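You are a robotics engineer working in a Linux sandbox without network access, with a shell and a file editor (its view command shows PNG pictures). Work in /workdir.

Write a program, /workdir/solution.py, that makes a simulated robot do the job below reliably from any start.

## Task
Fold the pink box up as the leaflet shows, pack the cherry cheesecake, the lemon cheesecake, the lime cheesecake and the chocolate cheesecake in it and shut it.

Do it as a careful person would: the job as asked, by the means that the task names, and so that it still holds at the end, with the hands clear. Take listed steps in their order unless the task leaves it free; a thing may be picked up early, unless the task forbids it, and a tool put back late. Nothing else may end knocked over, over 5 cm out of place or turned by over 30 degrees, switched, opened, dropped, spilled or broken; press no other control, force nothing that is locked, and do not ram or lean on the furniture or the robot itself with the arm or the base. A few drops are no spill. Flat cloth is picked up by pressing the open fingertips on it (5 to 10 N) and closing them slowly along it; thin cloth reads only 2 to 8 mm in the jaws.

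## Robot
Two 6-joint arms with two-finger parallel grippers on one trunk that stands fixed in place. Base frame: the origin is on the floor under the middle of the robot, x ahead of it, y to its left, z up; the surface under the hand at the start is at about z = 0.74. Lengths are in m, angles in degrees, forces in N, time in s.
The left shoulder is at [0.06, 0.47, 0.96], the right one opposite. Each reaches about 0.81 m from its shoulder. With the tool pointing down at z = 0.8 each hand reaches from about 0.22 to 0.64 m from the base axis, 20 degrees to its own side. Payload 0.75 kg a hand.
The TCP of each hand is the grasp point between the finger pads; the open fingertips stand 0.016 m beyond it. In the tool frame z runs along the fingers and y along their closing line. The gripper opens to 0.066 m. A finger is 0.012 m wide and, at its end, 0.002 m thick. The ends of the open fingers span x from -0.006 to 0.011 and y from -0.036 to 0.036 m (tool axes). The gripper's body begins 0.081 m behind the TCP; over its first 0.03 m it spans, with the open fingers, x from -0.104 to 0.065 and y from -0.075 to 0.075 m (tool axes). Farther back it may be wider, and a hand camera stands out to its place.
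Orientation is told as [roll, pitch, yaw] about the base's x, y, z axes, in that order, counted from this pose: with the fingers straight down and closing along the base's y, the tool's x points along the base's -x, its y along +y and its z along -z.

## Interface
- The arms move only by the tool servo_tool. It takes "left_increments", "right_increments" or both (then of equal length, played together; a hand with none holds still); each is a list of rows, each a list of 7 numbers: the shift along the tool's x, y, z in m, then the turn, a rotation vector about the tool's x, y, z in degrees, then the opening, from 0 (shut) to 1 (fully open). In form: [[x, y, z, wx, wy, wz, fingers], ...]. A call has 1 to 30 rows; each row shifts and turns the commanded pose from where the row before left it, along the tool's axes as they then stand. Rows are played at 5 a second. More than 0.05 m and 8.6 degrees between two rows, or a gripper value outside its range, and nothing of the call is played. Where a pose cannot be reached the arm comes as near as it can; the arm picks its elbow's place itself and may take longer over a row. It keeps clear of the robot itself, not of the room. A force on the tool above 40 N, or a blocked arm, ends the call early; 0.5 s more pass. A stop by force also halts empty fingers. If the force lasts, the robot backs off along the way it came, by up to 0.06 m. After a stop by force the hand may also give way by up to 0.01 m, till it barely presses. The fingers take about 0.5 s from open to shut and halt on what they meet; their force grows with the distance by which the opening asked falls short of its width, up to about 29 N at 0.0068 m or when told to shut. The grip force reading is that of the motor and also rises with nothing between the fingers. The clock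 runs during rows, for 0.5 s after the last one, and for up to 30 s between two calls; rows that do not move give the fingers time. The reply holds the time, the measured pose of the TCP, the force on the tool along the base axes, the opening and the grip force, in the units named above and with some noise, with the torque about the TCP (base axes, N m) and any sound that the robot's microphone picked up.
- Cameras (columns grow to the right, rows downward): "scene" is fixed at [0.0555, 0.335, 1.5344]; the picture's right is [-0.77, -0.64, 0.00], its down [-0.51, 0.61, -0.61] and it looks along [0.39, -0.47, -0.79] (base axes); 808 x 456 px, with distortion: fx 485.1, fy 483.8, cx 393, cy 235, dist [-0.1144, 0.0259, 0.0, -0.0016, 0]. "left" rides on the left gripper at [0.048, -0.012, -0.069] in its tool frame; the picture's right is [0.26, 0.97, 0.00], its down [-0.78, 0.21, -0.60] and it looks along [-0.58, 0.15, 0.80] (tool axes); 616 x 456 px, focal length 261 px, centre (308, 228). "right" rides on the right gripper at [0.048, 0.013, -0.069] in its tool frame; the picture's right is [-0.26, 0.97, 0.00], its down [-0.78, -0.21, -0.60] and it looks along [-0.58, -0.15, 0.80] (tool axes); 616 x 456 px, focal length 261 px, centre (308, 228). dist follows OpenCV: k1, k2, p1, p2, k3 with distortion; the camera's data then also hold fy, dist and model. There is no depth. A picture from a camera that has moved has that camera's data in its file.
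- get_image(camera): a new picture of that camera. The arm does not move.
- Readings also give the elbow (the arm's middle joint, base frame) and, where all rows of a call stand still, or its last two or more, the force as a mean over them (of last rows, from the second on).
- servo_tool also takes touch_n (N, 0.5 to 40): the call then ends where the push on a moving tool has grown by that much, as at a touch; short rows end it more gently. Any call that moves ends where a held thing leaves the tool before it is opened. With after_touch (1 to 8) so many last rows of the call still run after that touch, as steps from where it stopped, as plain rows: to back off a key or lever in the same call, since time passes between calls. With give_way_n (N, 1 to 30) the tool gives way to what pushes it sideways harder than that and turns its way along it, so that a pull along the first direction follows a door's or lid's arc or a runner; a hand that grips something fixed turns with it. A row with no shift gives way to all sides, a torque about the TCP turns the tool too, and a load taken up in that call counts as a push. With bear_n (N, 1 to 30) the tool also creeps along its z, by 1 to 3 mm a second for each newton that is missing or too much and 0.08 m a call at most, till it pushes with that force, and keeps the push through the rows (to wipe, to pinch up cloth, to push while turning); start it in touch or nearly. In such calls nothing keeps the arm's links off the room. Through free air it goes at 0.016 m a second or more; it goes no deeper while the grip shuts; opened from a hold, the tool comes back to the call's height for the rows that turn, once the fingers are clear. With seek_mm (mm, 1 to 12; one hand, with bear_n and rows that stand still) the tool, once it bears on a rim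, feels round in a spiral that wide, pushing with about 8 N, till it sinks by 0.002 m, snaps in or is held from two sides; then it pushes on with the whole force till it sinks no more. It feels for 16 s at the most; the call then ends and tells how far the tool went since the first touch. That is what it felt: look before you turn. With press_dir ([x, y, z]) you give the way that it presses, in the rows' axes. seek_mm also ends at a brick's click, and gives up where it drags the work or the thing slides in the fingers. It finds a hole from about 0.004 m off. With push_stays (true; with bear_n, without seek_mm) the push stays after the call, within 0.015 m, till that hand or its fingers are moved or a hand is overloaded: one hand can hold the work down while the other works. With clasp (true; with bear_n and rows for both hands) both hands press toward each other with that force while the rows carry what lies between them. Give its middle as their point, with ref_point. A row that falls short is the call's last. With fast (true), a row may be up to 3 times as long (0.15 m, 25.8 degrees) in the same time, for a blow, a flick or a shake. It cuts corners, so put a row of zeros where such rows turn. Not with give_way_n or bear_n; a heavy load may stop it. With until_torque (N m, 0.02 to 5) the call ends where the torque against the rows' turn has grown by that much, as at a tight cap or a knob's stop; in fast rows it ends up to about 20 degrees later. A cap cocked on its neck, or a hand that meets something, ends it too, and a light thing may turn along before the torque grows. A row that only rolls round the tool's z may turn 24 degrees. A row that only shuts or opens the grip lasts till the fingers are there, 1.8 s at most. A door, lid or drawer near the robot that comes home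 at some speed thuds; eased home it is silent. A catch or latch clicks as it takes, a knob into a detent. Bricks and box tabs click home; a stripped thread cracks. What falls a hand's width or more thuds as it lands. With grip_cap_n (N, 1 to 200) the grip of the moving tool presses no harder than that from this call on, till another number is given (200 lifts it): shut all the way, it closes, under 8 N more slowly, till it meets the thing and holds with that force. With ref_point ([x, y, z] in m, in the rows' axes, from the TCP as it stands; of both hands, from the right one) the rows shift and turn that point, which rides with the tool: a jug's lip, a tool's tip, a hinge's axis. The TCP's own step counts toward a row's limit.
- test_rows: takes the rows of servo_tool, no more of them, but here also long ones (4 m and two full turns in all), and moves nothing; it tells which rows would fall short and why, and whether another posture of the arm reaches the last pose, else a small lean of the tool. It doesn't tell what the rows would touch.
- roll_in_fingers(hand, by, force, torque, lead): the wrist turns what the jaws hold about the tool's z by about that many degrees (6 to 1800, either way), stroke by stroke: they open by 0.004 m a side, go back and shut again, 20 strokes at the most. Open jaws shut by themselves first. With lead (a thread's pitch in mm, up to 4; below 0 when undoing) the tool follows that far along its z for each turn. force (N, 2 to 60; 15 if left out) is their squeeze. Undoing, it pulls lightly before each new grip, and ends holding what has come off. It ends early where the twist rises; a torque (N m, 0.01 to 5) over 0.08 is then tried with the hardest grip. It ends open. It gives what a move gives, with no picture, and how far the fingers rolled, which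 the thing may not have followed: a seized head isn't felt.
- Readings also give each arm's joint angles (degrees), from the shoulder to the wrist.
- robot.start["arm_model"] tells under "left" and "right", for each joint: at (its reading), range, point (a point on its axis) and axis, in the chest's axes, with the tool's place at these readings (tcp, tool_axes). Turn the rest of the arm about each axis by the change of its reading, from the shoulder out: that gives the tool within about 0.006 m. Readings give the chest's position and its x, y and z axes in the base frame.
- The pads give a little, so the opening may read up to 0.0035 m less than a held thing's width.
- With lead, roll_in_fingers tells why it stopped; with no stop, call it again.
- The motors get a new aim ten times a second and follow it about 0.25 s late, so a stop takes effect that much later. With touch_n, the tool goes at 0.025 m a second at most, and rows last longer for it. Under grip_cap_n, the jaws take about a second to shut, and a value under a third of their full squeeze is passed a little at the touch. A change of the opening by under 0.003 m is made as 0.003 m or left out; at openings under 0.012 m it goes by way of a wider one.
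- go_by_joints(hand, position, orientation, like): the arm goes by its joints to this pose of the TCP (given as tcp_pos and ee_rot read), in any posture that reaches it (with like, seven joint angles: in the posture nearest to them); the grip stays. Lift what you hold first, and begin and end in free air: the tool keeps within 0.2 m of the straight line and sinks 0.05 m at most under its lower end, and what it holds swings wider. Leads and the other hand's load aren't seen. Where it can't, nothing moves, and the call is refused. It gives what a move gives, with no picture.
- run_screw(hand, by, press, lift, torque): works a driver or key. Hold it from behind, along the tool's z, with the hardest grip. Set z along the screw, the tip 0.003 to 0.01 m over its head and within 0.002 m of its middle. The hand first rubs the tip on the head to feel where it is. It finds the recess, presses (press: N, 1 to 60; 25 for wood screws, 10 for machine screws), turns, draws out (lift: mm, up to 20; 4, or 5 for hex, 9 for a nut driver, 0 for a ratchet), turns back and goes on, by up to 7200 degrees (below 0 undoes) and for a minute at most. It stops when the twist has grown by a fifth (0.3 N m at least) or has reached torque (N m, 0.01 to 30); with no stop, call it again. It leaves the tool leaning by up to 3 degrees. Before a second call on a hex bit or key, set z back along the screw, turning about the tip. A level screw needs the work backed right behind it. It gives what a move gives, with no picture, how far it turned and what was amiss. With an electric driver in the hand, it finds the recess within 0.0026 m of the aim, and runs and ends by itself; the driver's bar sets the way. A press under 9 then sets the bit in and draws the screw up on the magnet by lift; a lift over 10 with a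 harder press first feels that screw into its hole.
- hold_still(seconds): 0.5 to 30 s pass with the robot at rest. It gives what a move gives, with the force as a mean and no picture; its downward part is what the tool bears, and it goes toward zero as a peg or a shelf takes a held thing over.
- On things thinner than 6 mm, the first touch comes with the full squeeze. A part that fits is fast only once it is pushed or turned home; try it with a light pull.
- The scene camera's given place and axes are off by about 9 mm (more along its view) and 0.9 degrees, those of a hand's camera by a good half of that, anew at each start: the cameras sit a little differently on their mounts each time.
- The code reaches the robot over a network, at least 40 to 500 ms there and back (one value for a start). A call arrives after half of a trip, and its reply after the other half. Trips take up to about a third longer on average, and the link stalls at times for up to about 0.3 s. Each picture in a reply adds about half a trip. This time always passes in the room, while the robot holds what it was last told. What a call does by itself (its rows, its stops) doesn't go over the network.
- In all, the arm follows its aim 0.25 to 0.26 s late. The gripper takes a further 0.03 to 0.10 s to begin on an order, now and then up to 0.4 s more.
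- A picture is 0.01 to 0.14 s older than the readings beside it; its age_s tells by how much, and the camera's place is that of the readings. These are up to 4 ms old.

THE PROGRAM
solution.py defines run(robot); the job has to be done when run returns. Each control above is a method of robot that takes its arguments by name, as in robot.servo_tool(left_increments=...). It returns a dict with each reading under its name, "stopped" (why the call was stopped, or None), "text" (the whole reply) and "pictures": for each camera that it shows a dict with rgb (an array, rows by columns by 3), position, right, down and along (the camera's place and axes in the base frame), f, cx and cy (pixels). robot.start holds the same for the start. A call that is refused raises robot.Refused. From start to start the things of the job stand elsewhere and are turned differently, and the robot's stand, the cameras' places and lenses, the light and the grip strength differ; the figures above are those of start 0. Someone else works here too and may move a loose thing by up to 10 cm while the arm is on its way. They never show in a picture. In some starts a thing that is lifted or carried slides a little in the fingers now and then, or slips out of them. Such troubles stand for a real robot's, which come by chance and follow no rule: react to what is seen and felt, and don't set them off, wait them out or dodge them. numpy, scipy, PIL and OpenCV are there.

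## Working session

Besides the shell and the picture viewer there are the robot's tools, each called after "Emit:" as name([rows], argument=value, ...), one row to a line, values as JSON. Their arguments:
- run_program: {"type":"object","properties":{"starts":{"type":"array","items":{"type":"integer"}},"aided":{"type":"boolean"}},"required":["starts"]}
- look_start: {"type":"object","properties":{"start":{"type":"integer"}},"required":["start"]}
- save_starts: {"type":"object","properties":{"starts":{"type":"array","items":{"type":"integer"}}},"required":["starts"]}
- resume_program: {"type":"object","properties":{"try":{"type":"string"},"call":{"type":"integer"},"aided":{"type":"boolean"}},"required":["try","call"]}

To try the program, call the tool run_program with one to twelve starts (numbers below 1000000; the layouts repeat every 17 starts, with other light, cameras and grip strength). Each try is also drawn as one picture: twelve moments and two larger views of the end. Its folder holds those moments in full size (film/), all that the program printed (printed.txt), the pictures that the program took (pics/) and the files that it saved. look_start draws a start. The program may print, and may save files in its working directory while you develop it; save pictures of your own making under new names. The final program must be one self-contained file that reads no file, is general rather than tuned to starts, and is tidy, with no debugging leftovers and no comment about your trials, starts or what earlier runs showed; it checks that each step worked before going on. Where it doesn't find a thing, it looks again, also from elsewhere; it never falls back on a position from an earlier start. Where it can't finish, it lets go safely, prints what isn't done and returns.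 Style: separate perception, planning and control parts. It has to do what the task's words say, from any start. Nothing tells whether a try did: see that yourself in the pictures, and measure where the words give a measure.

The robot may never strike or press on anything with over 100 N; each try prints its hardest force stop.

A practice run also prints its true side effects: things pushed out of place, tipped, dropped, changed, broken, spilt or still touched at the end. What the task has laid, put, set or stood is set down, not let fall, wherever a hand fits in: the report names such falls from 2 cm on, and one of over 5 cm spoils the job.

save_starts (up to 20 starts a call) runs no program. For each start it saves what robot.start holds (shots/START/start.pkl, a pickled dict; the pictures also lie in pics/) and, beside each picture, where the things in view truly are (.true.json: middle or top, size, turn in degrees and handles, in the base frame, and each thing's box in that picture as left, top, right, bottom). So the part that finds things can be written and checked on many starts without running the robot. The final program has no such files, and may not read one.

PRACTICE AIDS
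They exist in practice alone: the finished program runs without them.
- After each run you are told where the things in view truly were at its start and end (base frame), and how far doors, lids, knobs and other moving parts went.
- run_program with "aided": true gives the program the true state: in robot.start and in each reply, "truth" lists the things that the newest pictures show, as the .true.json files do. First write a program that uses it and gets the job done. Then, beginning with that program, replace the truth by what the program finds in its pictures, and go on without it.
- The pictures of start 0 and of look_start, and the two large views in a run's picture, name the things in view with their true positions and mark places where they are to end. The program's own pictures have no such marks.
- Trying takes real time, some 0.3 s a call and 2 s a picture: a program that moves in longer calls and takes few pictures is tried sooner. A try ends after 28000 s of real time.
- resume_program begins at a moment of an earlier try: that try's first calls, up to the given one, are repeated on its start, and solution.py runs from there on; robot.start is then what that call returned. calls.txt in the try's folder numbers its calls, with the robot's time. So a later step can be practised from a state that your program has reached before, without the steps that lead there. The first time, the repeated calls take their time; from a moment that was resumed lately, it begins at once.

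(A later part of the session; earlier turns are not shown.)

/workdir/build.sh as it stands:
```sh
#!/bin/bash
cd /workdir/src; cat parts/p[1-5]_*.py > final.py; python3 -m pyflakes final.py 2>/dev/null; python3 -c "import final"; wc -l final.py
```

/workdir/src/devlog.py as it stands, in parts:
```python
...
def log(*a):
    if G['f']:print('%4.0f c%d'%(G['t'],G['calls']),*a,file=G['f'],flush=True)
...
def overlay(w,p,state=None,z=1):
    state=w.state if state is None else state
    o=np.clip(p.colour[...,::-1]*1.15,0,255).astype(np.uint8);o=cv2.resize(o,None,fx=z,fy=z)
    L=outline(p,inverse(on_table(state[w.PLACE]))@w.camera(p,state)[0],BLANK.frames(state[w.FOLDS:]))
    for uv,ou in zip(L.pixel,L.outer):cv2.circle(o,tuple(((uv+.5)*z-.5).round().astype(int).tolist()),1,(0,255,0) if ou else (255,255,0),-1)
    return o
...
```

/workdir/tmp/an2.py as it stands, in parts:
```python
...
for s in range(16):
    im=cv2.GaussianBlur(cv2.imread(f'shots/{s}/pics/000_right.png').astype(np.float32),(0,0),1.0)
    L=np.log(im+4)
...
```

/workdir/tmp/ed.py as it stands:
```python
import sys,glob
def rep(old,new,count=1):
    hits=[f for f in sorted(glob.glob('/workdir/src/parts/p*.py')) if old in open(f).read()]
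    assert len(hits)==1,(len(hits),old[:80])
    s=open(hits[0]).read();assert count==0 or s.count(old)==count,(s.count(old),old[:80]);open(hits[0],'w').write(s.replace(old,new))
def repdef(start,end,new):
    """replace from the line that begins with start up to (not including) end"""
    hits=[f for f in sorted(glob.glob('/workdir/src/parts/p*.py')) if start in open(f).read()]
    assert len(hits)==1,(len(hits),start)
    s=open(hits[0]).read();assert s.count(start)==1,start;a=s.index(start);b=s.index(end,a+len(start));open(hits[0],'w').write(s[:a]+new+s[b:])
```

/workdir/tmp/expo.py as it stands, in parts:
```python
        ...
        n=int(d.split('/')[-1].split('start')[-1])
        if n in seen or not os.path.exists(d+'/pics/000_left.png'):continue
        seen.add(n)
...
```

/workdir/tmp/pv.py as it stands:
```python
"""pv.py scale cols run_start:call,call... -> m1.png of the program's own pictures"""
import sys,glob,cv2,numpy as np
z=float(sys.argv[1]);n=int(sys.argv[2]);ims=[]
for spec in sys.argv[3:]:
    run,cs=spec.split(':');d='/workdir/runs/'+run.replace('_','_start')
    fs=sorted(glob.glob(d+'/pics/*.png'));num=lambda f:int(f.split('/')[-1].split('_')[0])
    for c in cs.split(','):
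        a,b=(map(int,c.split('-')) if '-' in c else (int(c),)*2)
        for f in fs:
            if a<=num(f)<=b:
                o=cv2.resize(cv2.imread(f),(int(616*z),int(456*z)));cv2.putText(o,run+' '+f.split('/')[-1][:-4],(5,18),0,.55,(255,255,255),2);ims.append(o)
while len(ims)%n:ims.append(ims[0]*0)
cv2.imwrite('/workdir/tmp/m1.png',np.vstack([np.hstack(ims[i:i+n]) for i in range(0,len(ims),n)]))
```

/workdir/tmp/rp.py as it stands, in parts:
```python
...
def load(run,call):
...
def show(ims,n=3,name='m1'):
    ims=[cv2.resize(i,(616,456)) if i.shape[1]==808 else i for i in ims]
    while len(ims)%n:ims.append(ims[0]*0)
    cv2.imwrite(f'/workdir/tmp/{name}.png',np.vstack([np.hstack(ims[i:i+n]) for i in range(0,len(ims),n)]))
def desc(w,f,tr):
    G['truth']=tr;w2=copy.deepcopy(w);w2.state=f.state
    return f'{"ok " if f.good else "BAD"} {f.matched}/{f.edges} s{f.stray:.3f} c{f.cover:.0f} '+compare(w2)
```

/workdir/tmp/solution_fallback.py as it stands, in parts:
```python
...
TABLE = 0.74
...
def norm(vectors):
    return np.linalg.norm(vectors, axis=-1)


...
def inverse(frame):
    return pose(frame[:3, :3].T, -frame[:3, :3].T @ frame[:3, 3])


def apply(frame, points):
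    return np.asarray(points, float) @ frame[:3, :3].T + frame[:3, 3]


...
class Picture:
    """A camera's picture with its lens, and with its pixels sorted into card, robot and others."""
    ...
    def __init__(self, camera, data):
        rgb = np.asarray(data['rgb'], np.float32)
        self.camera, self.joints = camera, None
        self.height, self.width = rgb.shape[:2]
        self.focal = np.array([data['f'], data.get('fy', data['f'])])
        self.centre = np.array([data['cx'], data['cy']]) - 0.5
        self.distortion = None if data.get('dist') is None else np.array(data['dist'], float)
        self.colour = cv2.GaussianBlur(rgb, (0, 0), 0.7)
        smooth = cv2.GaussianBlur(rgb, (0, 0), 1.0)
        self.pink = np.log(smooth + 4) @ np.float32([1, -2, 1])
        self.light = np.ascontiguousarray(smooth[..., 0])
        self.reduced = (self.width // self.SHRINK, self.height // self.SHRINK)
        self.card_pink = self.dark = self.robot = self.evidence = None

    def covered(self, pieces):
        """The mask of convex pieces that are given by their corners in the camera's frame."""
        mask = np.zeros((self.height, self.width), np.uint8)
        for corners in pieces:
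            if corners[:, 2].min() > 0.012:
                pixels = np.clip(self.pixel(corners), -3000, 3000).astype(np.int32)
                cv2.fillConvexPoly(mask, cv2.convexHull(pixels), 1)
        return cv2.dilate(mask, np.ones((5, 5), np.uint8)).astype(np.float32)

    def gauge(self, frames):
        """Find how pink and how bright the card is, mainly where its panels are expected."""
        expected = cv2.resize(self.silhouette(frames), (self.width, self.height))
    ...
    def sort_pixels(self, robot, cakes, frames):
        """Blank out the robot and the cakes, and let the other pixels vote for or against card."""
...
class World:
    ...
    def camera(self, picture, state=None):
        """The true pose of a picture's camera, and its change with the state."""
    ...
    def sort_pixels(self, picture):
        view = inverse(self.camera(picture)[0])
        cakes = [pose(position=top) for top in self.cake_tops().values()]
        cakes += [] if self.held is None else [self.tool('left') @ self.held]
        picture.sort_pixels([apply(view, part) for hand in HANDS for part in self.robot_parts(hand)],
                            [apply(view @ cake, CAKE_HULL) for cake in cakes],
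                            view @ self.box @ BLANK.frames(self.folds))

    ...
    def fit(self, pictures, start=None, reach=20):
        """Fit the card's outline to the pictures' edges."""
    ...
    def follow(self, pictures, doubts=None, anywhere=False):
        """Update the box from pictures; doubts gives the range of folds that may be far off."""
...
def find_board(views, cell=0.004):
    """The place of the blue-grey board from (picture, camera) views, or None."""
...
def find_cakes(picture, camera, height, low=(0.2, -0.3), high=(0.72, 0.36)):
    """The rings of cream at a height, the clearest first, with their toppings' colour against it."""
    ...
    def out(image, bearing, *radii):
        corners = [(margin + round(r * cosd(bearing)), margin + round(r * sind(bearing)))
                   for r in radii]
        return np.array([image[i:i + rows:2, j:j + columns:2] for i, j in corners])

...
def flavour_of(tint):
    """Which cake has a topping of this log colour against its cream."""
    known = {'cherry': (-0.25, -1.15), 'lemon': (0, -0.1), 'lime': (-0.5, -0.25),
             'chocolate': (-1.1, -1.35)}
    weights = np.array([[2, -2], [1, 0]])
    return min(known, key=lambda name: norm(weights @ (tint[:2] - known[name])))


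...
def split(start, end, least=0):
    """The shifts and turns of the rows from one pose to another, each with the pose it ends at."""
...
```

Emit:
save_starts(starts=[219,220,221,222,223,224,225,226,227,228,229,230,231,232,233,234,235,236,237,238])

```text
shots/219: start.pkl, pics/000_scene.true.json, pics/000_right.true.json, pics/000_left.true.json
shots/220: start.pkl, pics/000_scene.true.json, pics/000_right.true.json, pics/000_left.true.json
shots/221: start.pkl, pics/000_scene.true.json, pics/000_right.true.json, pics/000_left.true.json
shots/222: start.pkl, pics/000_scene.true.json, pics/000_right.true.json, pics/000_left.true.json
shots/223: start.pkl, pics/000_scene.true.json, pics/000_right.true.json, pics/000_left.true.json
shots/224: start.pkl, pics/000_scene.true.json, pics/000_right.true.json, pics/000_left.true.json
shots/225: start.pkl, pics/000_scene.true.json, pics/000_right.true.json, pics/000_left.true.json
shots/226: start.pkl, pics/000_scene.true.json, pics/000_right.true.json, pics/000_left.true.json
shots/227: start.pkl, pics/000_scene.true.json, pics/000_right.true.json, pics/000_left.true.json
shots/228: start.pkl, pics/000_scene.true.json, pics/000_right.true.json, pics/000_left.true.json
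shots/229: start.pkl, pics/000_scene.true.json, pics/000_right.true.json, pics/000_left.true.json
shots/230: start.pkl, pics/000_scene.true.json, pics/000_right.true.json, pics/000_left.true.json
shots/231: start.pkl, pics/000_scene.true.json, pics/000_right.true.json, pics/000_left.true.json
shots/232: start.pkl, pics/000_scene.true.json, pics/000_right.true.json, pics/000_left.true.json
shots/233: start.pkl, pics/000_scene.true.json, pics/000_right.true.json, pics/000_left.true.json
shots/234: start.pkl, pics/000_scene.true.json, pics/000_right.true.json, pics/000_left.true.json
shots/235: start.pkl, pics/000_scene.true.json, pics/000_right.true.json, pics/000_left.true.json
shots/236: start.pkl, pics/000_scene.true.json, pics/000_right.true.json, pics/000_left.true.json
shots/237: start.pkl, pics/000_scene.true.json, pics/000_right.true.json, pics/000_left.true.json
shots/238: start.pkl, pics/000_scene.true.json, pics/000_right.true.json, pics/000_left.true.json
```

Emit:
save_starts(starts=[239,240,241,242,243,244,245,246,247,248,249,250,251,252,253,254,255,256,257,258])

```text
shots/239: start.pkl, pics/000_scene.true.json, pics/000_right.true.json, pics/000_left.true.json
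shots/240: start.pkl, pics/000_scene.true.json, pics/000_right.true.json, pics/000_left.true.json
shots/241: start.pkl, pics/000_scene.true.json, pics/000_right.true.json, pics/000_left.true.json
shots/242: start.pkl, pics/000_scene.true.json, pics/000_right.true.json, pics/000_left.true.json
shots/243: start.pkl, pics/000_scene.true.json, pics/000_right.true.json, pics/000_left.true.json
shots/244: start.pkl, pics/000_scene.true.json, pics/000_right.true.json, pics/000_left.true.json
shots/245: start.pkl, pics/000_scene.true.json, pics/000_right.true.json, pics/000_left.true.json
shots/246: start.pkl, pics/000_scene.true.json, pics/000_right.true.json, pics/000_left.true.json
shots/247: start.pkl, pics/000_scene.true.json, pics/000_right.true.json, pics/000_left.true.json
shots/248: start.pkl, pics/000_scene.true.json, pics/000_right.true.json, pics/000_left.true.json
shots/249: start.pkl, pics/000_scene.true.json, pics/000_right.true.json, pics/000_left.true.json
shots/250: start.pkl, pics/000_scene.true.json, pics/000_right.true.json, pics/000_left.true.json
shots/251: start.pkl, pics/000_scene.true.json, pics/000_right.true.json, pics/000_left.true.json
shots/252: start.pkl, pics/000_scene.true.json, pics/000_right.true.json, pics/000_left.true.json
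shots/253: start.pkl, pics/000_scene.true.json, pics/000_right.true.json, pics/000_left.true.json
shots/254: start.pkl, pics/000_scene.true.json, pics/000_right.true.json, pics/000_left.true.json
shots/255: start.pkl, pics/000_scene.true.json, pics/000_right.true.json, pics/000_left.true.json
shots/256: start.pkl, pics/000_scene.true.json, pics/000_right.true.json, pics/000_left.true.json
shots/257: start.pkl, pics/000_scene.true.json, pics/000_right.true.json, pics/000_left.true.json
shots/258: start.pkl, pics/000_scene.true.json, pics/000_right.true.json, pics/000_left.true.json
```

```bash
cd /workdir/tmp; python3 expo.py 2>&1 | grep -v Warn; python3 - <<'EOF'
import cv2,numpy as np
ims=[]
for n in(200,206,205,217):
    for c in('left','right','scene'):
        o=cv2.resize(cv2.imread(f'/workdir/shots/{n}/pics/000_{c}.png'),(462,342));cv2.putText(o,f'{n} {c}',(5,18),0,.6,(0,255,0),2);ims.append(o)
cv2.imwrite('m1.png',np.vstack([np.hstack(ims[i:i+3]) for i in range(0,len(ims),3)]))
EOF
```

```text
118 starts
woodR left LOW 12:102 251:115 256:120 254:121 MED 145 HIGH 205:189 122:189 242:189 233:191 220:195 128:202
woodR right LOW 40:102 20:104 258:107 209:108 MED 139 HIGH 203:162 128:163 109:169 233:175 113:178 200:205
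woodR scene LOW 206:63.3 242:73.7 32:78.6 228:91.1 MED 129 HIGH 113:165 41:169 114:172 239:172 256:178 128:193
clip left LOW 2:0 3:0 4:0 6:0 MED 0.000516 HIGH 26:0.0692 205:0.0782 23:0.0859 220:0.0913 217:0.102 128:0.142
clip right LOW 1:0 2:0 3:0 4:0 MED 0 HIGH 244:0.0138 23:0.014 113:0.0336 243:0.0484 233:0.0583 200:0.243
clip scene LOW 0:0 1:0 3:0 4:0 MED 0 HIGH 113:0.00553 44:0.0106 114:0.0123 41:0.0123 242:0.0285 128:0.0547
noise left LOW 103:0.649 36:0.66 15:0.707 243:0.737 MED 1.08 HIGH 218:1.89 251:1.91 245:1.95 212:1.98 20:2.02 116:2.06
noise right LOW 127:0.624 6:0.628 35:0.64 26:0.641 MED 0.995 HIGH 103:1.87 217:1.92 20:1.93 228:1.99 227:2 41:2.01
noise scene LOW 242:0.658 205:0.731 111:0.732 228:0.753 MED 1.23 HIGH 6:1.98 18:2.01 208:2.02 121:2.31 44:2.36 206:2.56
pink left LOW 12:0.218 258:0.256 227:0.258 232:0.258 MED 0.323 HIGH 5:0.364 6:0.367 42:0.372 228:0.375 247:0.381 11:0.397
pink right LOW 16:0.266 200:0.278 26:0.28 227:0.282 MED 0.339 HIGH 5:0.382 245:0.385 225:0.388 207:0.396 255:0.396 131:0.406
pink scene LOW 239:0.275 210:0.276 116:0.294 12:0.295 MED 0.33 HIGH 101:0.376 225:0.376 110:0.39 24:0.391 5:0.396 6:0.404
woodB/R left LOW 247:0.428 117:0.442 246:0.451 239:0.455 MED 0.506 HIGH 217:0.56 223:0.561 248:0.561 206:0.563 28:0.565 227:0.627
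woodB/R right LOW 7:0.425 129:0.436 30:0.443 232:0.445 MED 0.504 HIGH 12:0.555 255:0.556 131:0.557 257:0.559 201:0.566 16:0.607
woodB/R scene LOW 110:0.409 258:0.436 237:0.445 232:0.446 MED 0.497 HIGH 257:0.568 23:0.571 217:0.572 32:0.578 242:0.599 206:0.661
```

View /workdir/tmp/m1.png

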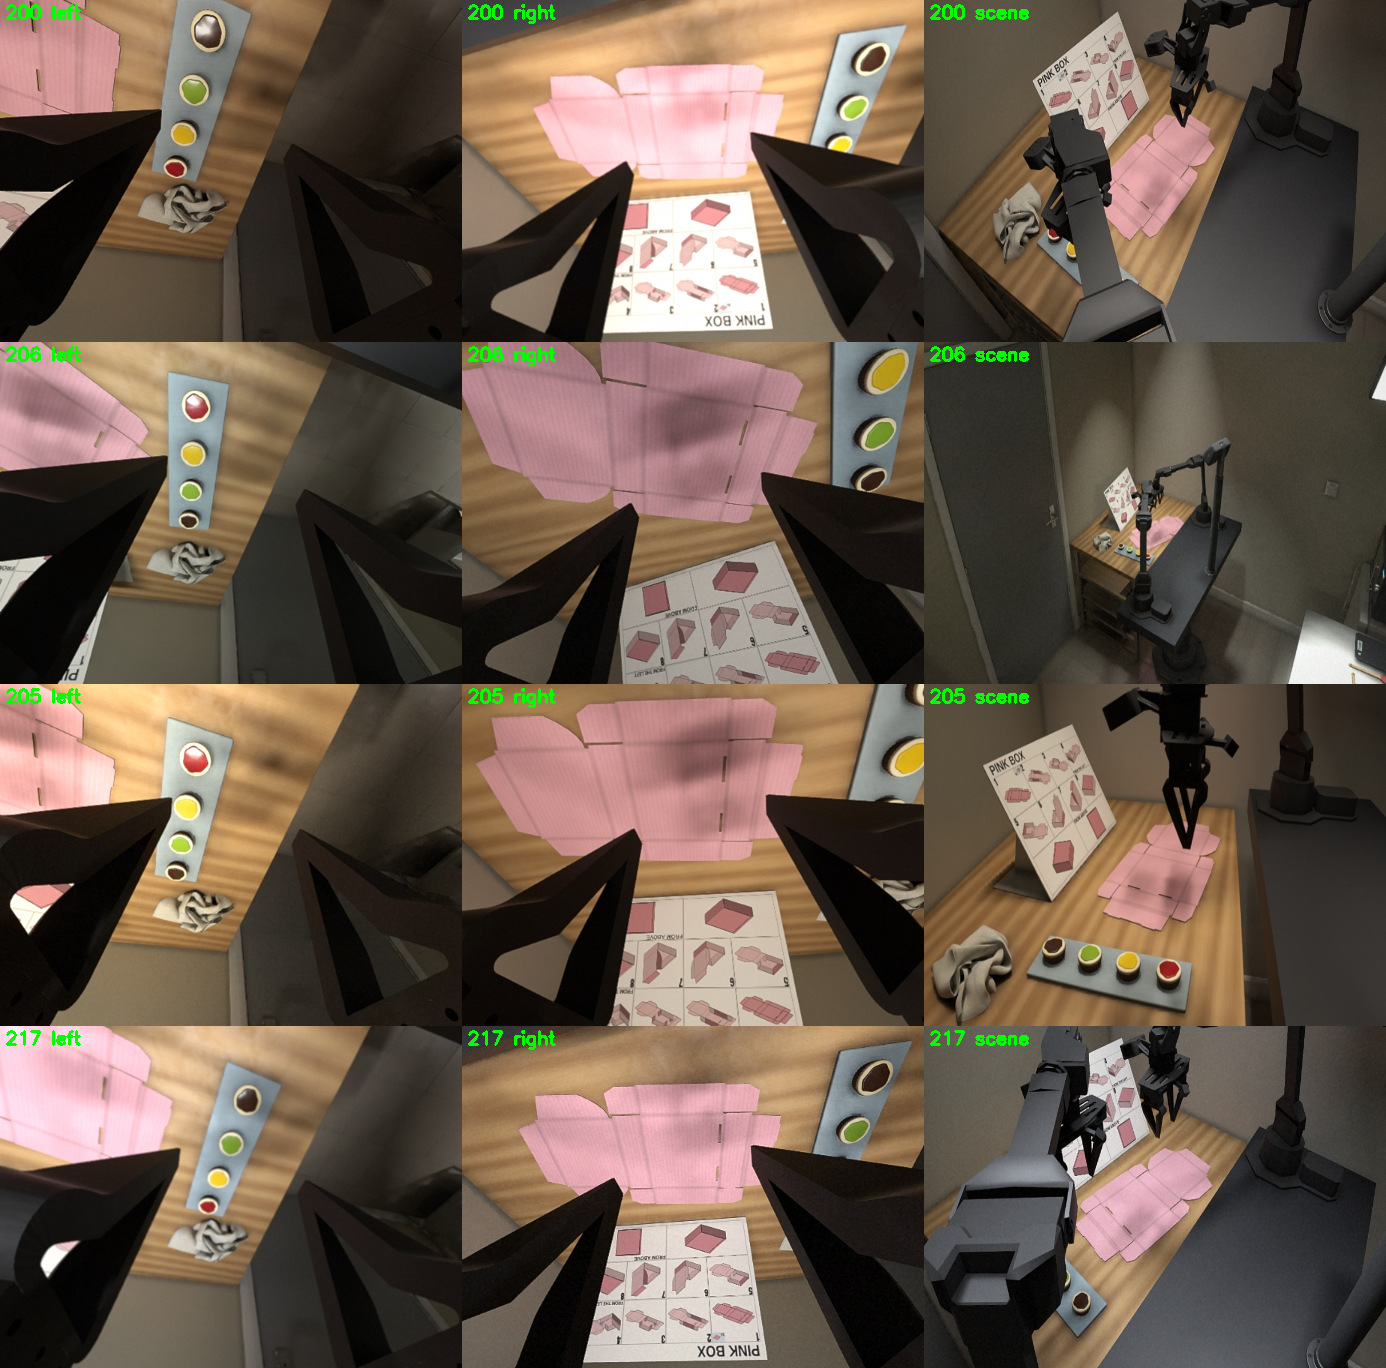

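```bash
cd /workdir/tmp; nproc; cat ../src/devlog.py | head -90; ls ../runs/066_start44/w*.pkl | wc -l
```

```text
2
"""development wrapper: logs beside the final program, which itself ignores the truth"""
import os
os.environ['OMP_NUM_THREADS']='1'
import sys,pickle,glob,time,traceback,copy
import final as F
from final import *
cv2.setNumThreads(1)
try:
    import threadpoolctl;threadpoolctl.threadpool_limits(1)
except Exception:pass
SHORT={'right side':'side_r','left side':'side_l','right back ear':'back_ear_r','left back ear':'back_ear_l','right front ear':'front_ear_r','left front ear':'front_ear_l','back wall':'back','front wall':'front','inner wall':'inner','wall top':'top','lid':'lid','lid flap':'flap','right lid wing':'wing_r','left lid wing':'wing_l'}
AB=dict(side_r='sR',side_l='sL',back_ear_r='bR',back_ear_l='bL',front_ear_r='fR',front_ear_l='fL',wing_r='wR',wing_l='wL',front='F',top='T',inner='I',back='B',lid='L',flap='P')
G=dict(t=0,calls=0,truth=[],known={},f=None)
def log(*a):
    if G['f']:print('%4.0f c%d'%(G['t'],G['calls']),*a,file=G['f'],flush=True)
def brief(o):return ' '.join(f'{AB[n]}{o[n]:.0f}' for n in AB if n in o and abs(o[n])>2.5)
def true_folds(tr):return {SHORT[t['name'][9:]]:t['now'] for t in tr if t['name'][9:] in SHORT}
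def where(depth=2):
    st=[f for f in traceback.extract_stack() if f.filename.endswith('final.py')]
    st=[f for f in st if f.name not in('run','persist','move','follow','adopt','call','check','look')]
    return '.'.join(f.name for f in st[-3:])
def ints(v):return '['+' '.join('%.0f'%x for x in v)+']'
def compare(w):
    tr=G['truth'];tf=true_folds(tr);e={n:w.angle(n) for n in AB};b=[t for t in tr if t['name']=='pink box']
    s='E'+ints(w.place*[1e3,1e3,57.3])+' '+brief(e)
    if b:s+=' | T'+ints([b[0]['centre'][0]*1e3,b[0]['centre'][1]*1e3,b[0]['yaw']%360])+(' tilt%d'%b[0]['tilt'] if b[0]['tilt'] else '')
    bad={n:v for n,v in tf.items() if abs(v-e[n])>3.5}
    return s+(' OFF '+' '.join(f'{AB[n]}{v:.0f}' for n,v in bad.items()) if bad else '')
def overlay(w,p,state=None,z=1):
    state=w.state if state is None else state
    o=np.clip(p.colour[...,::-1]*1.15,0,255).astype(np.uint8);o=cv2.resize(o,None,fx=z,fy=z)
    L=outline(p,inverse(on_table(state[w.PLACE]))@w.camera(p,state)[0],BLANK.frames(state[w.FOLDS:]))
    for uv,ou in zip(L.pixel,L.outer):cv2.circle(o,tuple(((uv+.5)*z-.5).round().astype(int).tolist()),1,(0,255,0) if ou else (255,255,0),-1)
    return o
def wrap(cls,name):
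    def deco(fn):
        old=getattr(cls,name);setattr(cls,name,lambda s,*a,**k:fn(old,s,*a,**k))
    return deco
def install():
    @wrap(Rig,'call')
    def _(old,s,control,**k):
        try:r=old(s,control,**k)
        except Setback as e:log('REFUSED',e);raise
        G['calls']+=1;G['t']=r.get('t',G['t']);G['last']=r;G['lastm']=r if control!='get_image' else G.get('lastm')
        if r.get('truth') and control=='get_image':G['truth']=r['truth']
        extra=[l for l in r['text'].split('\n') if l and not l.startswith(('left_','right_','chest','t:','left joints','right joints','truth','stops so far','taken'))]
        extra=[l for l in extra if l!='taken']
        if extra:log('  !',where(),' / '.join(extra)[:260])
        return r
    @wrap(Rig,'look')
    def _(old,s,camera):
        p=old(s,camera);p.call=G['calls'];d=dict(G['last']['pictures'][camera]);d['rgb']=cv2.imencode('.png',np.asarray(d['rgb'],np.uint8))[1];p.data=d;return p
    @wrap(Rig,'move')
    def _(old,s,*a,**k):
        try:old(s,*a,**k)
        finally:
            B=s.world.box;r=G.get('lastm') or {}
            for h in HANDS:
                if h in k and r.get(h+'_force'):log('    m',where(),h[0],'tip',ints(apply(inverse(B),apply(s.world.tool(h),TIP))*1e3),'err',ints(s.error(h)@B[:3,:3]*1e3),'F',ints(np.array(r.get(h+'_mean force',r[h+'_force']))@B[:3,:3]),'w%.1f sq%.0f'%(s.gap(h),r[h+'_grip_force']))
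            if G.get('probe') and re.search(G['probe'],where()) and not sys.exc_info()[0] and not k.get('free'):
                s.call('get_image',camera='scene');log('      probe',brief(true_folds(G['truth'])))
    @wrap(World,'adopt')
    def _(old,s,fit):
        G['fit']=fit;return old(s,fit)
    def looked(old,s,pics,*a,**k):
        ps=pics if isinstance(pics,list) else [pics];before=copy.deepcopy(s);t0=time.process_time()
        ok=old(s,pics,*a,**k);f=G['fit'];n=ps[0].call
        pickle.dump((before,[(p.camera,p.call,p.joints,p.data) for p in ps],a,k,G['truth']),open(f'w{n:04d}.pkl','wb'))
        o=overlay(s,ps[0],f.state);cv2.putText(o,f'{n} {where()[-30:]} {"" if ok else "BAD"}',(5,20),0,.6,(255,255,255),2);cv2.imwrite(f'v{n:04d}.jpg',o)
        log('  see',where(),ps[0].camera[0],'ok' if ok else 'BAD',f'{f.matched}/{f.edges} s{f.stray:.3f} c{f.cover:.0f} {time.process_time()-t0:.1f}s',compare(s));return ok
    for n in('follow','align','find_blank'):wrap(World,n)(looked)
    @wrap(World,'fit_mount')
    def _(old,s,p):
        ok=old(s,p);log('  mount',p.camera,ok,ints(s.state[s.MOUNT[p.camera]]*1e3));return ok
    @wrap(Planner,'station')
    def _(old,s,names,places,*a):
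        t0=time.process_time();r=old(s,names,places,*a)
        if len(places)>1:log('  station',names,None if r[0] is None else ints(r[0]*[1e3,1e3,57.3]),'%.0f'%(r[1]*1e3),'%.1fs'%(time.process_time()-t0))
        return r
    def cakes():return ' '.join(t['name'][:3]+ints(np.array(t['centre'])*1e3)+('tilt%d'%t['tilt'] if t['tilt']>3 else '') for t in G['truth'] if t['name'].endswith('cheesecake'))
    @wrap(Job,'see_cake')
    def _(old,s,fl,*a):
        r=old(s,fl,*a);log('  cake',fl,None if r is None else ints(r*1e3),'| T',cakes());return r
    def rim(pic,cam,guess,up=None,old=F.fit_rim):
        if up is None:return old(pic,cam,guess)
        r=old(pic,cam,guess,up);log('  inhand',ints((r[0]-guess)*1e3),'share %.2f'%r[1],ints(r[0]*1e3),'| T',cakes());return r
    F.fit_rim=rim
    @wrap(Job,'search_cakes')
    def _(old,s,*a):
        try:old(s,*a)
122
```

```bash
cd /workdir/tmp; cat > e68.py <<'EOF'
from ed import *
rep('''        self.card_pink = self.dark = self.robot = self.evidence = None

''','''        self.card_pink = self.dark = self.robot = self.evidence = None
        self.allow_for_glare()

    def allow_for_glare(self):
        """Where red is at its limit, a trace of pink means card, and plain white may be anything."""
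        def patches(mask):
            return cv2.morphologyEx(np.uint8(mask), cv2.MORPH_OPEN, np.ones((7, 7), np.uint8))

        glare = cv2.dilate(patches(self.light > 246), np.ones((5, 5), np.uint8))
        self.light[patches(glare * (self.pink < 0.09) * (self.pink > -0.05)) > 0] = 0
        self.pink += glare * np.clip((self.pink - 0.05) / 0.04, 0, 1) * np.maximum(0.32 - self.pink, 0)

''')
EOF
python3 e68.py; cd ..; ./build.sh; cd tmp; cat > glare.py <<'EOF'
"""glare.py seed count: follow() on stored looks, at several gains, without and with allow_for_glare"""
from rp import *
rng=np.random.default_rng(int(sys.argv[1]));fs=sorted(glob.glob('/workdir/runs/066_*/w*.pkl'));fs=[fs[i] for i in rng.permutation(len(fs))]
new=Picture.allow_for_glare;R=[]
def run(f,level,fix):
    w,ps,a,k,tr=pickle.load(open(f,'rb'));Picture.allow_for_glare=new if fix else lambda s:None;pics=[]
    for cam,c,j,d in ps:
        d=dict(d);rgb=cv2.imdecode(d['rgb'],1).astype(np.float32)
        if level:
            s=cv2.GaussianBlur(rgb,(0,0),1.5);m=(np.log(s+4)@np.float32([1,-2,1])>.22)&(s[...,0]>70)&(s[...,2]>.8*s[...,1])
            g=level/np.percentile(s[...,1][m],90) if m.sum()>500 else 1
            rgb=np.clip(np.minimum(rgb*g,255)+np.random.default_rng(0).normal(size=rgb.shape)*1.2,0,255)
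        d['rgb']=rgb;p=Picture(cam,d);p.joints=j;w.sort_pixels(p);pics.append(p)
    ok=w.follow(pics,*a,**k);return ok,np.r_[apply(inverse(w.camera(pics[0])[0])@w.box,[0,0,0])*1e3,np.degrees(w.folds)],ps[0][0]
for f in [f for f in fs if int(f[-8:-4])>14][:int(sys.argv[2])]:
    base=run(f,0,0)
    if not base[0]:continue
    row={}
    for level,fix in((0,1),(215,0),(215,1),(240,0),(240,1),(265,1)):
        ok,s,_=run(f,level,fix);d=np.abs(s-base[1]);row[level,fix]=(ok,norm(d[:3]),d[3:].max())
    R.append(row)
    if not all(v[0] and v[1]<2 and v[2]<5 for k,v in row.items() if k[1]):print(f[14:],base[2],{k:'%s %.1f %.0f'%('ok' if v[0] else 'BAD',*v[1:]) for k,v in row.items() if k[1]},flush=True)
for k in R[0]:
    a=np.array([r[k] for r in R]);g=a[a[:,0]>0];print(k,'ok %d/%d'%(len(g),len(a)),'pos p50 %.2f p95 %.2f max %.1f'%(*np.percentile(g[:,1],[50,95,100]),),'fold p95 %.1f max %.0f'%(*np.percentile(g[:,2],[95,100]),))
EOF
(timeout 560 python3 glare.py 1 70 > g1.txt 2>&1 &  timeout 560 python3 glare.py 2 70 > g2.txt 2>&1; wait); cat g1.txt g2.txt | cut -c1-200
```

```text
2700 final.py
066_start42/w0084.pkl right {(0, 1): 'ok 0.0 0', (215, 1): 'ok 0.1 0', (240, 1): 'ok 0.2 0', (265, 1): 'ok 1.6 22'}
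066_start114/w0289.pkl right {(0, 1): 'ok 0.0 0', (215, 1): 'ok 0.1 1', (240, 1): 'ok 0.7 1', (265, 1): 'ok 6.3 2'}
066_start36/w0364.pkl right {(0, 1): 'ok 0.0 0', (215, 1): 'ok 0.7 1', (240, 1): 'ok 0.6 0', (265, 1): 'ok 2.3 2'}
066_start111/w0378.pkl left {(0, 1): 'ok 0.0 0', (215, 1): 'BAD 2.1 0', (240, 1): 'BAD 2.1 0', (265, 1): 'BAD 2.1 0'}
066_start44/w0169.pkl right {(0, 1): 'ok 0.0 0', (215, 1): 'ok 0.2 0', (240, 1): 'ok 2.7 2', (265, 1): 'BAD 1.7 2'}
066_start38/w0311.pkl right {(0, 1): 'ok 0.0 0', (215, 1): 'ok 0.4 0', (240, 1): 'ok 0.4 0', (265, 1): 'ok 2.1 0'}
066_start35/w0414.pkl right {(0, 1): 'ok 0.0 0', (215, 1): 'ok 0.7 0', (240, 1): 'ok 2.1 4', (265, 1): 'ok 1.5 4'}
066_start35/w0186.pkl right {(0, 1): 'ok 0.0 0', (215, 1): 'ok 0.4 1', (240, 1): 'BAD 1.6 2', (265, 1): 'BAD 1.6 2'}
066_start42/w0058.pkl right {(0, 1): 'ok 0.0 0', (215, 1): 'ok 0.3 2', (240, 1): 'ok 0.8 17', (265, 1): 'ok 1.7 27'}
(0, 1) ok 68/68 pos p50 0.00 p95 0.03 max 0.2 fold p95 0.1 max 0
(215, 0) ok 25/68 pos p50 0.23 p95 1.34 max 2.1 fold p95 0.8 max 3
(215, 1) ok 67/68 pos p50 0.14 p95 0.72 max 1.5 fold p95 1.3 max 3
(240, 0) ok 7/68 pos p50 0.36 p95 1.02 max 1.1 fold p95 2.9 max 4
(240, 1) ok 66/68 pos p50 0.22 p95 1.34 max 2.7 fold p95 3.0 max 17
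(265, 1) ok 65/68 pos p50 0.44 p95 1.92 max 6.3 fold p95 3.7 max 27
066_start36/w0157.pkl right {(0, 1): 'ok 0.0 0', (215, 1): 'ok 0.2 0', (240, 1): 'ok 0.9 2', (265, 1): 'BAD 0.8 2'}
066_start41/w0323.pkl right {(0, 1): 'ok 0.0 0', (215, 1): 'ok 0.1 0', (240, 1): 'ok 0.3 1', (265, 1): 'ok 1.8 6'}
066_start44/w0037.pkl right {(0, 1): 'ok 0.0 0', (215, 1): 'ok 0.2 3', (240, 1): 'ok 0.4 3', (265, 1): 'ok 2.7 15'}
066_start36/w0404.pkl left {(0, 1): 'ok 0.0 0', (215, 1): 'ok 0.2 1', (240, 1): 'ok 0.2 1', (265, 1): 'BAD 0.4 2'}
066_start111/w0469.pkl left {(0, 1): 'ok 0.0 0', (215, 1): 'ok 0.0 5', (240, 1): 'ok 0.2 42', (265, 1): 'ok 0.2 45'}
066_start44/w0061.pkl right {(0, 1): 'ok 0.0 0', (215, 1): 'ok 0.2 0', (240, 1): 'ok 0.3 0', (265, 1): 'ok 2.2 3'}
066_start41/w0306.pkl right {(0, 1): 'ok 0.2 0', (215, 1): 'ok 0.4 2', (240, 1): 'ok 0.5 2', (265, 1): 'ok 2.3 1'}
066_start111/w0269.pkl right {(0, 1): 'ok 0.0 0', (215, 1): 'ok 0.3 0', (240, 1): 'ok 1.4 0', (265, 1): 'ok 4.5 1'}
066_start42/w0211.pkl right {(0, 1): 'ok 0.0 0', (215, 1): 'ok 0.3 0', (240, 1): 'ok 1.5 1', (265, 1): 'BAD 2.2 2'}
(0, 1) ok 67/67 pos p50 0.00 p95 0.02 max 0.2 fold p95 0.0 max 0
(215, 0) ok 27/67 pos p50 0.17 p95 1.29 max 7.2 fold p95 4.4 max 35
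(215, 1) ok 67/67 pos p50 0.14 p95 0.45 max 0.7 fold p95 2.2 max 5
(240, 0) ok 10/67 pos p50 0.11 p95 1.45 max 1.8 fold p95 3.8 max 4
(240, 1) ok 67/67 pos p50 0.21 p95 1.04 max 1.5 fold p95 2.6 max 42
(265, 1) ok 64/67 pos p50 0.37 p95 2.14 max 4.5 fold p95 4.7 max 45
```

```bash
cd /workdir/tmp; cat > glare2.py <<'EOF'
from rp import *
def bright(d,level):
    d=dict(d);rgb=cv2.imdecode(d['rgb'],1).astype(np.float32);g=1
    if level:
        s=cv2.GaussianBlur(rgb,(0,0),1.5);m=(np.log(s+4)@np.float32([1,-2,1])>.22)&(s[...,0]>70)&(s[...,2]>.8*s[...,1])
        g=level/np.percentile(s[...,1][m],90) if m.sum()>500 else 1
        rgb=np.clip(np.minimum(rgb*g,255)+np.random.default_rng(0).normal(size=rgb.shape)*1.2,0,255)
    d['rgb']=rgb;return d,g
def get(f,level):
    w,ps,a,k,tr=pickle.load(open(f,'rb'));pics=[]
    for cam,c,j,d in ps:
        d,g=bright(d,level);p=Picture(cam,d);p.joints=j;w.sort_pixels(p);pics.append(p)
    return w,pics,a,k,tr,g
if __name__=='__main__':
    ims=[]
    for f,l in(('066_start111/w0378',215),('066_start111/w0469',240),('066_start35/w0186',240)):
        for lv in(0,l):
            w,pics,a,k,tr,g=get('/workdir/runs/'+f+'.pkl',lv);fit=w.fit(pics);print(f,lv,'g%.2f'%g,desc(w,fit,tr)[:150]);p=pics[0]
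            if lv:ims+=[overlay(w,p,fit.state),cv2.cvtColor(np.uint8(cv2.resize(p.evidence,(616,456),interpolation=0)*127+127),cv2.COLOR_GRAY2BGR)]
    show(ims[::2]+ims[1::2],3)
    for d in sorted(glob.glob('/workdir/runs/066_*')):
        ns=[int(l.split()[1][1:]) for l in open(d+'/out.txt') if ' see ' in l and 'search_cakes' in l][:2]
        for n in ns:
            o=[]
            for lv in(0,215,240,265):
                w,pics,a,k,tr,g=get(f'{d}/w{n:04d}.pkl',lv);w.follow(pics);p=pics[0];cam=w.camera(p)[0]
                T={t['name'].split()[0]:np.array(t['centre']) for t in tr if t['name'].endswith('cheesecake')}
                S=find_cakes(p,cam,TABLE+.0335);near=lambda s:min(T,key=lambda n:norm(T[n][:2]-s.top[:2]))
                right=[s for s in S if flavour_of(s.tint)==near(s) and norm(T[near(s)][:2]-s.top[:2])<.02];b=find_board([(p,cam)])
                o.append(f'g{g:.1f} {len(right)}/{len(S)} min{min([s.score for s in right]+[9]):.2f} b{"-" if b is None else "+"}'+''.join(f' {near(s)}>{flavour_of(s.tint)}' for s in S if flavour_of(s.tint)!=near(s)))
            print(d[-5:],n,' | '.join(o))
EOF
python3 glare2.py
```

```text
066_start111/w0378 0 g1.00 ok  0/0 s0.000 c75 E[325 -96 184] sR90 sL90 bR91 bL90 fR90 fL90 wR94 wL95 F89 T74 I102 B21 L7 P55 | T[320 -97 183] OFF T85
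066_start111/w0378 215 g2.14 BAD 0/0 s0.000 c41 E[325 -96 184] sR90 sL89 bR91 bL90 fR90 fL90 wR94 wL95 F89 T75 I102 B21 L7 P55 | T[320 -97 183] OFF T85
066_start111/w0469 0 g1.00 BAD 73/163 s0.048 c871 E[325 -94 184] sR90 sL90 bR91 bL90 fR90 fL90 wR94 wL95 F89 T74 I102 B92 L69 P54 | T[320 -96 184] OFF T85 I94 L36
066_start111/w0469 240 g2.00 BAD 76/165 s0.049 c750 E[325 -94 184] sR90 sL90 bR91 bL90 fR90 fL90 wR94 wL95 F89 T74 I102 B92 L69 P53 | T[320 -96 184] OFF T85 I94 L36
066_start35/w0186 0 g1.00 ok  91/114 s0.046 c4111 E[382 -195 183] sR82 sL82 fL90 | T[386 -197 184] OFF fL86
066_start35/w0186 240 g1.83 BAD 78/113 s0.094 c3558 E[381 -195 183] sR82 sL81 fL90 | T[386 -197 184] OFF fL86
rt111 9 g1.0 4/4 min0.82 b+ | g1.4 4/4 min0.82 b+ | g1.5 4/4 min0.67 b+ | g1.7 3/3 min0.68 b+
rt111 376 g1.0 4/4 min0.81 b+ | g1.5 4/4 min0.81 b+ | g1.7 4/4 min0.68 b+ | g1.8 3/3 min0.68 b+
rt114 9 g1.0 4/4 min0.89 b+ | g1.1 4/4 min0.77 b+ | g1.2 4/4 min0.59 b+ | g1.4 2/2 min0.50 b+
rt114 377 g1.0 4/4 min0.83 b+ | g1.1 4/4 min0.71 b+ | g1.2 4/4 min0.53 b+ | g1.3 1/1 min0.85 b+
art35 9 g1.0 4/4 min0.89 b+ | g1.3 4/4 min0.88 b+ | g1.4 4/4 min0.81 b+ | g1.5 4/4 min0.65 b+
art35 446 g1.0 4/4 min0.88 b+ | g1.3 4/4 min0.88 b+ | g1.5 4/4 min0.77 b+ | g1.6 4/4 min0.61 b+
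art36 9 g1.0 3/3 min0.86 b+ | g1.3 3/3 min0.86 b+ | g1.4 3/3 min0.84 b+ | g1.6 3/3 min0.77 b+
art36 11 g1.0 4/4 min0.72 b+ | g1.4 4/4 min0.58 b+ | g1.6 1/1 min0.83 b+ | g1.8 1/1 min0.70 b+
art38 9 g1.0 4/4 min0.85 b+ | g1.5 4/4 min0.85 b+ | g1.7 4/4 min0.84 b+ | g1.9 4/4 min0.69 b+
art38 416 g1.0 4/4 min0.87 b+ | g1.4 4/4 min0.88 b+ | g1.5 4/4 min0.82 b+ | g1.7 4/4 min0.66 b+
art41 9 g1.0 3/3 min0.85 b+ | g1.2 3/3 min0.85 b+ | g1.3 3/3 min0.83 b+ | g1.4 3/3 min0.77 b+
art41 11 g1.0 1/1 min0.72 b+ | g1.2 1/1 min0.72 b+ | g1.4 1/1 min0.73 b+ | g1.5 1/2 min0.72 b-
art42 9 g1.0 4/4 min0.86 b+ | g1.3 4/4 min0.87 b+ | g1.5 4/4 min0.77 b+ | g1.6 4/4 min0.59 b+
art42 405 g1.0 4/4 min0.75 b+ | g1.3 4/4 min0.73 b+ | g1.5 4/4 min0.67 b+ | g1.6 4/4 min0.55 b+
art44 9 g1.0 3/3 min0.82 b+ | g1.2 3/3 min0.78 b+ | g1.4 3/3 min0.67 b+ | g1.5 3/3 min0.52 b+
art44 11 g1.0 4/4 min0.50 b+ | g1.2 3/3 min0.62 b+ | g1.4 2/2 min0.54 b+ | g1.5 1/1 min0.68 b+
```

View /workdir/tmp/m1.png

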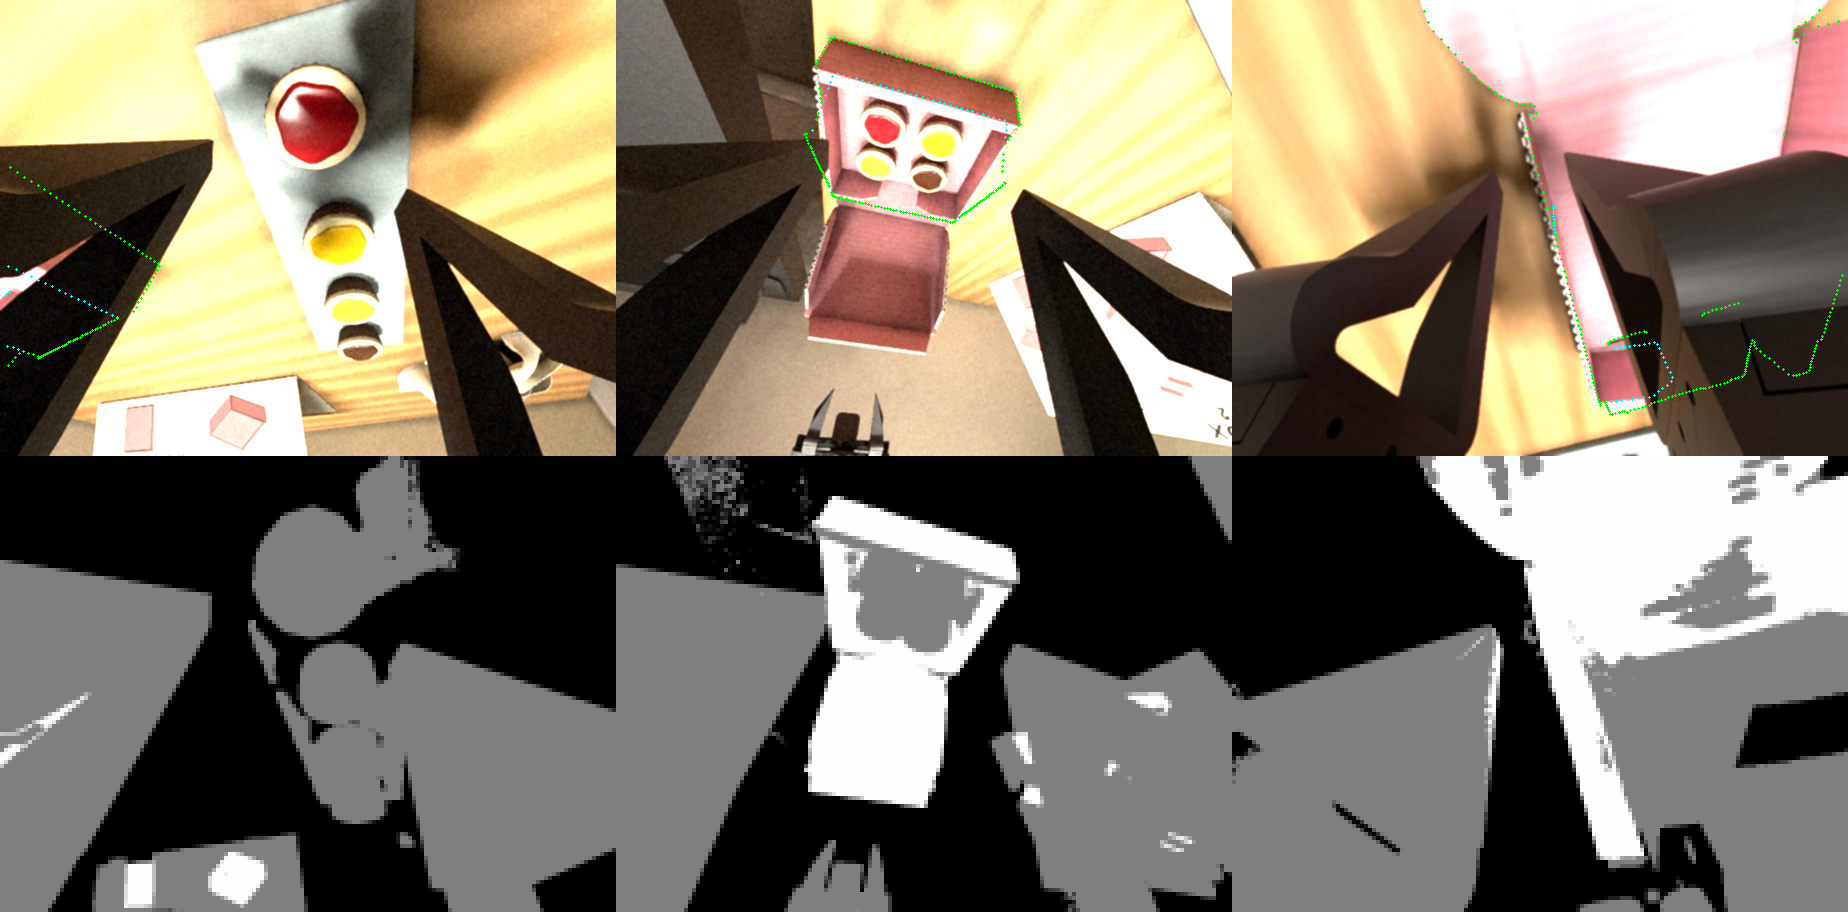

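```bash
cd /workdir; for s in 129 121 117; do ls runs/067_start$s/pics/*.png | xargs -n1 basename | sed 's/_left.png/L/;s/_right.png/R/;s/_scene.png/S/' | sort -n | tail -52 | tr '\n' ' '; echo; done; python3 tmp/pv.py 0.6 5 067_129:535-580
```

```text
418L 430R 432L 434L 442L 444L 451L 456R 465R 467R 475R 477R 484R 487L 489L 495L 497L 503L 506L 508L 510L 512L 514L 519L 524L 526L 528L 530L 535L 544L 546L 548L 551L 556L 562L 564L 567R 569L 571L 573L 575L 577L 580L 585L 590L 593L 596R 602L 604L 619L 621L 630L 
384L 387L 394L 396L 402R 404L 406L 420R 422L 426R 436R 438R 448R 450R 457R 460L 462L 467R 469L 471L 480L 482L 491L 494L 496L 498L 500L 503L 508L 516L 518L 520L 523L 529L 536L 538L 540L 542L 547L 552L 554L 556L 559L 564L 570L 573L 576R 582L 584L 598L 600L 607L 
356R 358L 360L 368L 370L 380L 385R 397R 399R 408R 410R 416R 420L 422L 430L 432L 441L 444L 446L 448L 450L 453L 458L 463L 465L 467L 471R 474L 476L 478L 480L 482L 484L 489L 497L 499L 501L 506L 512L 520L 522L 524L 529L 534L 540L 544L 547R 553L 555L 567L 570L 579L 
```

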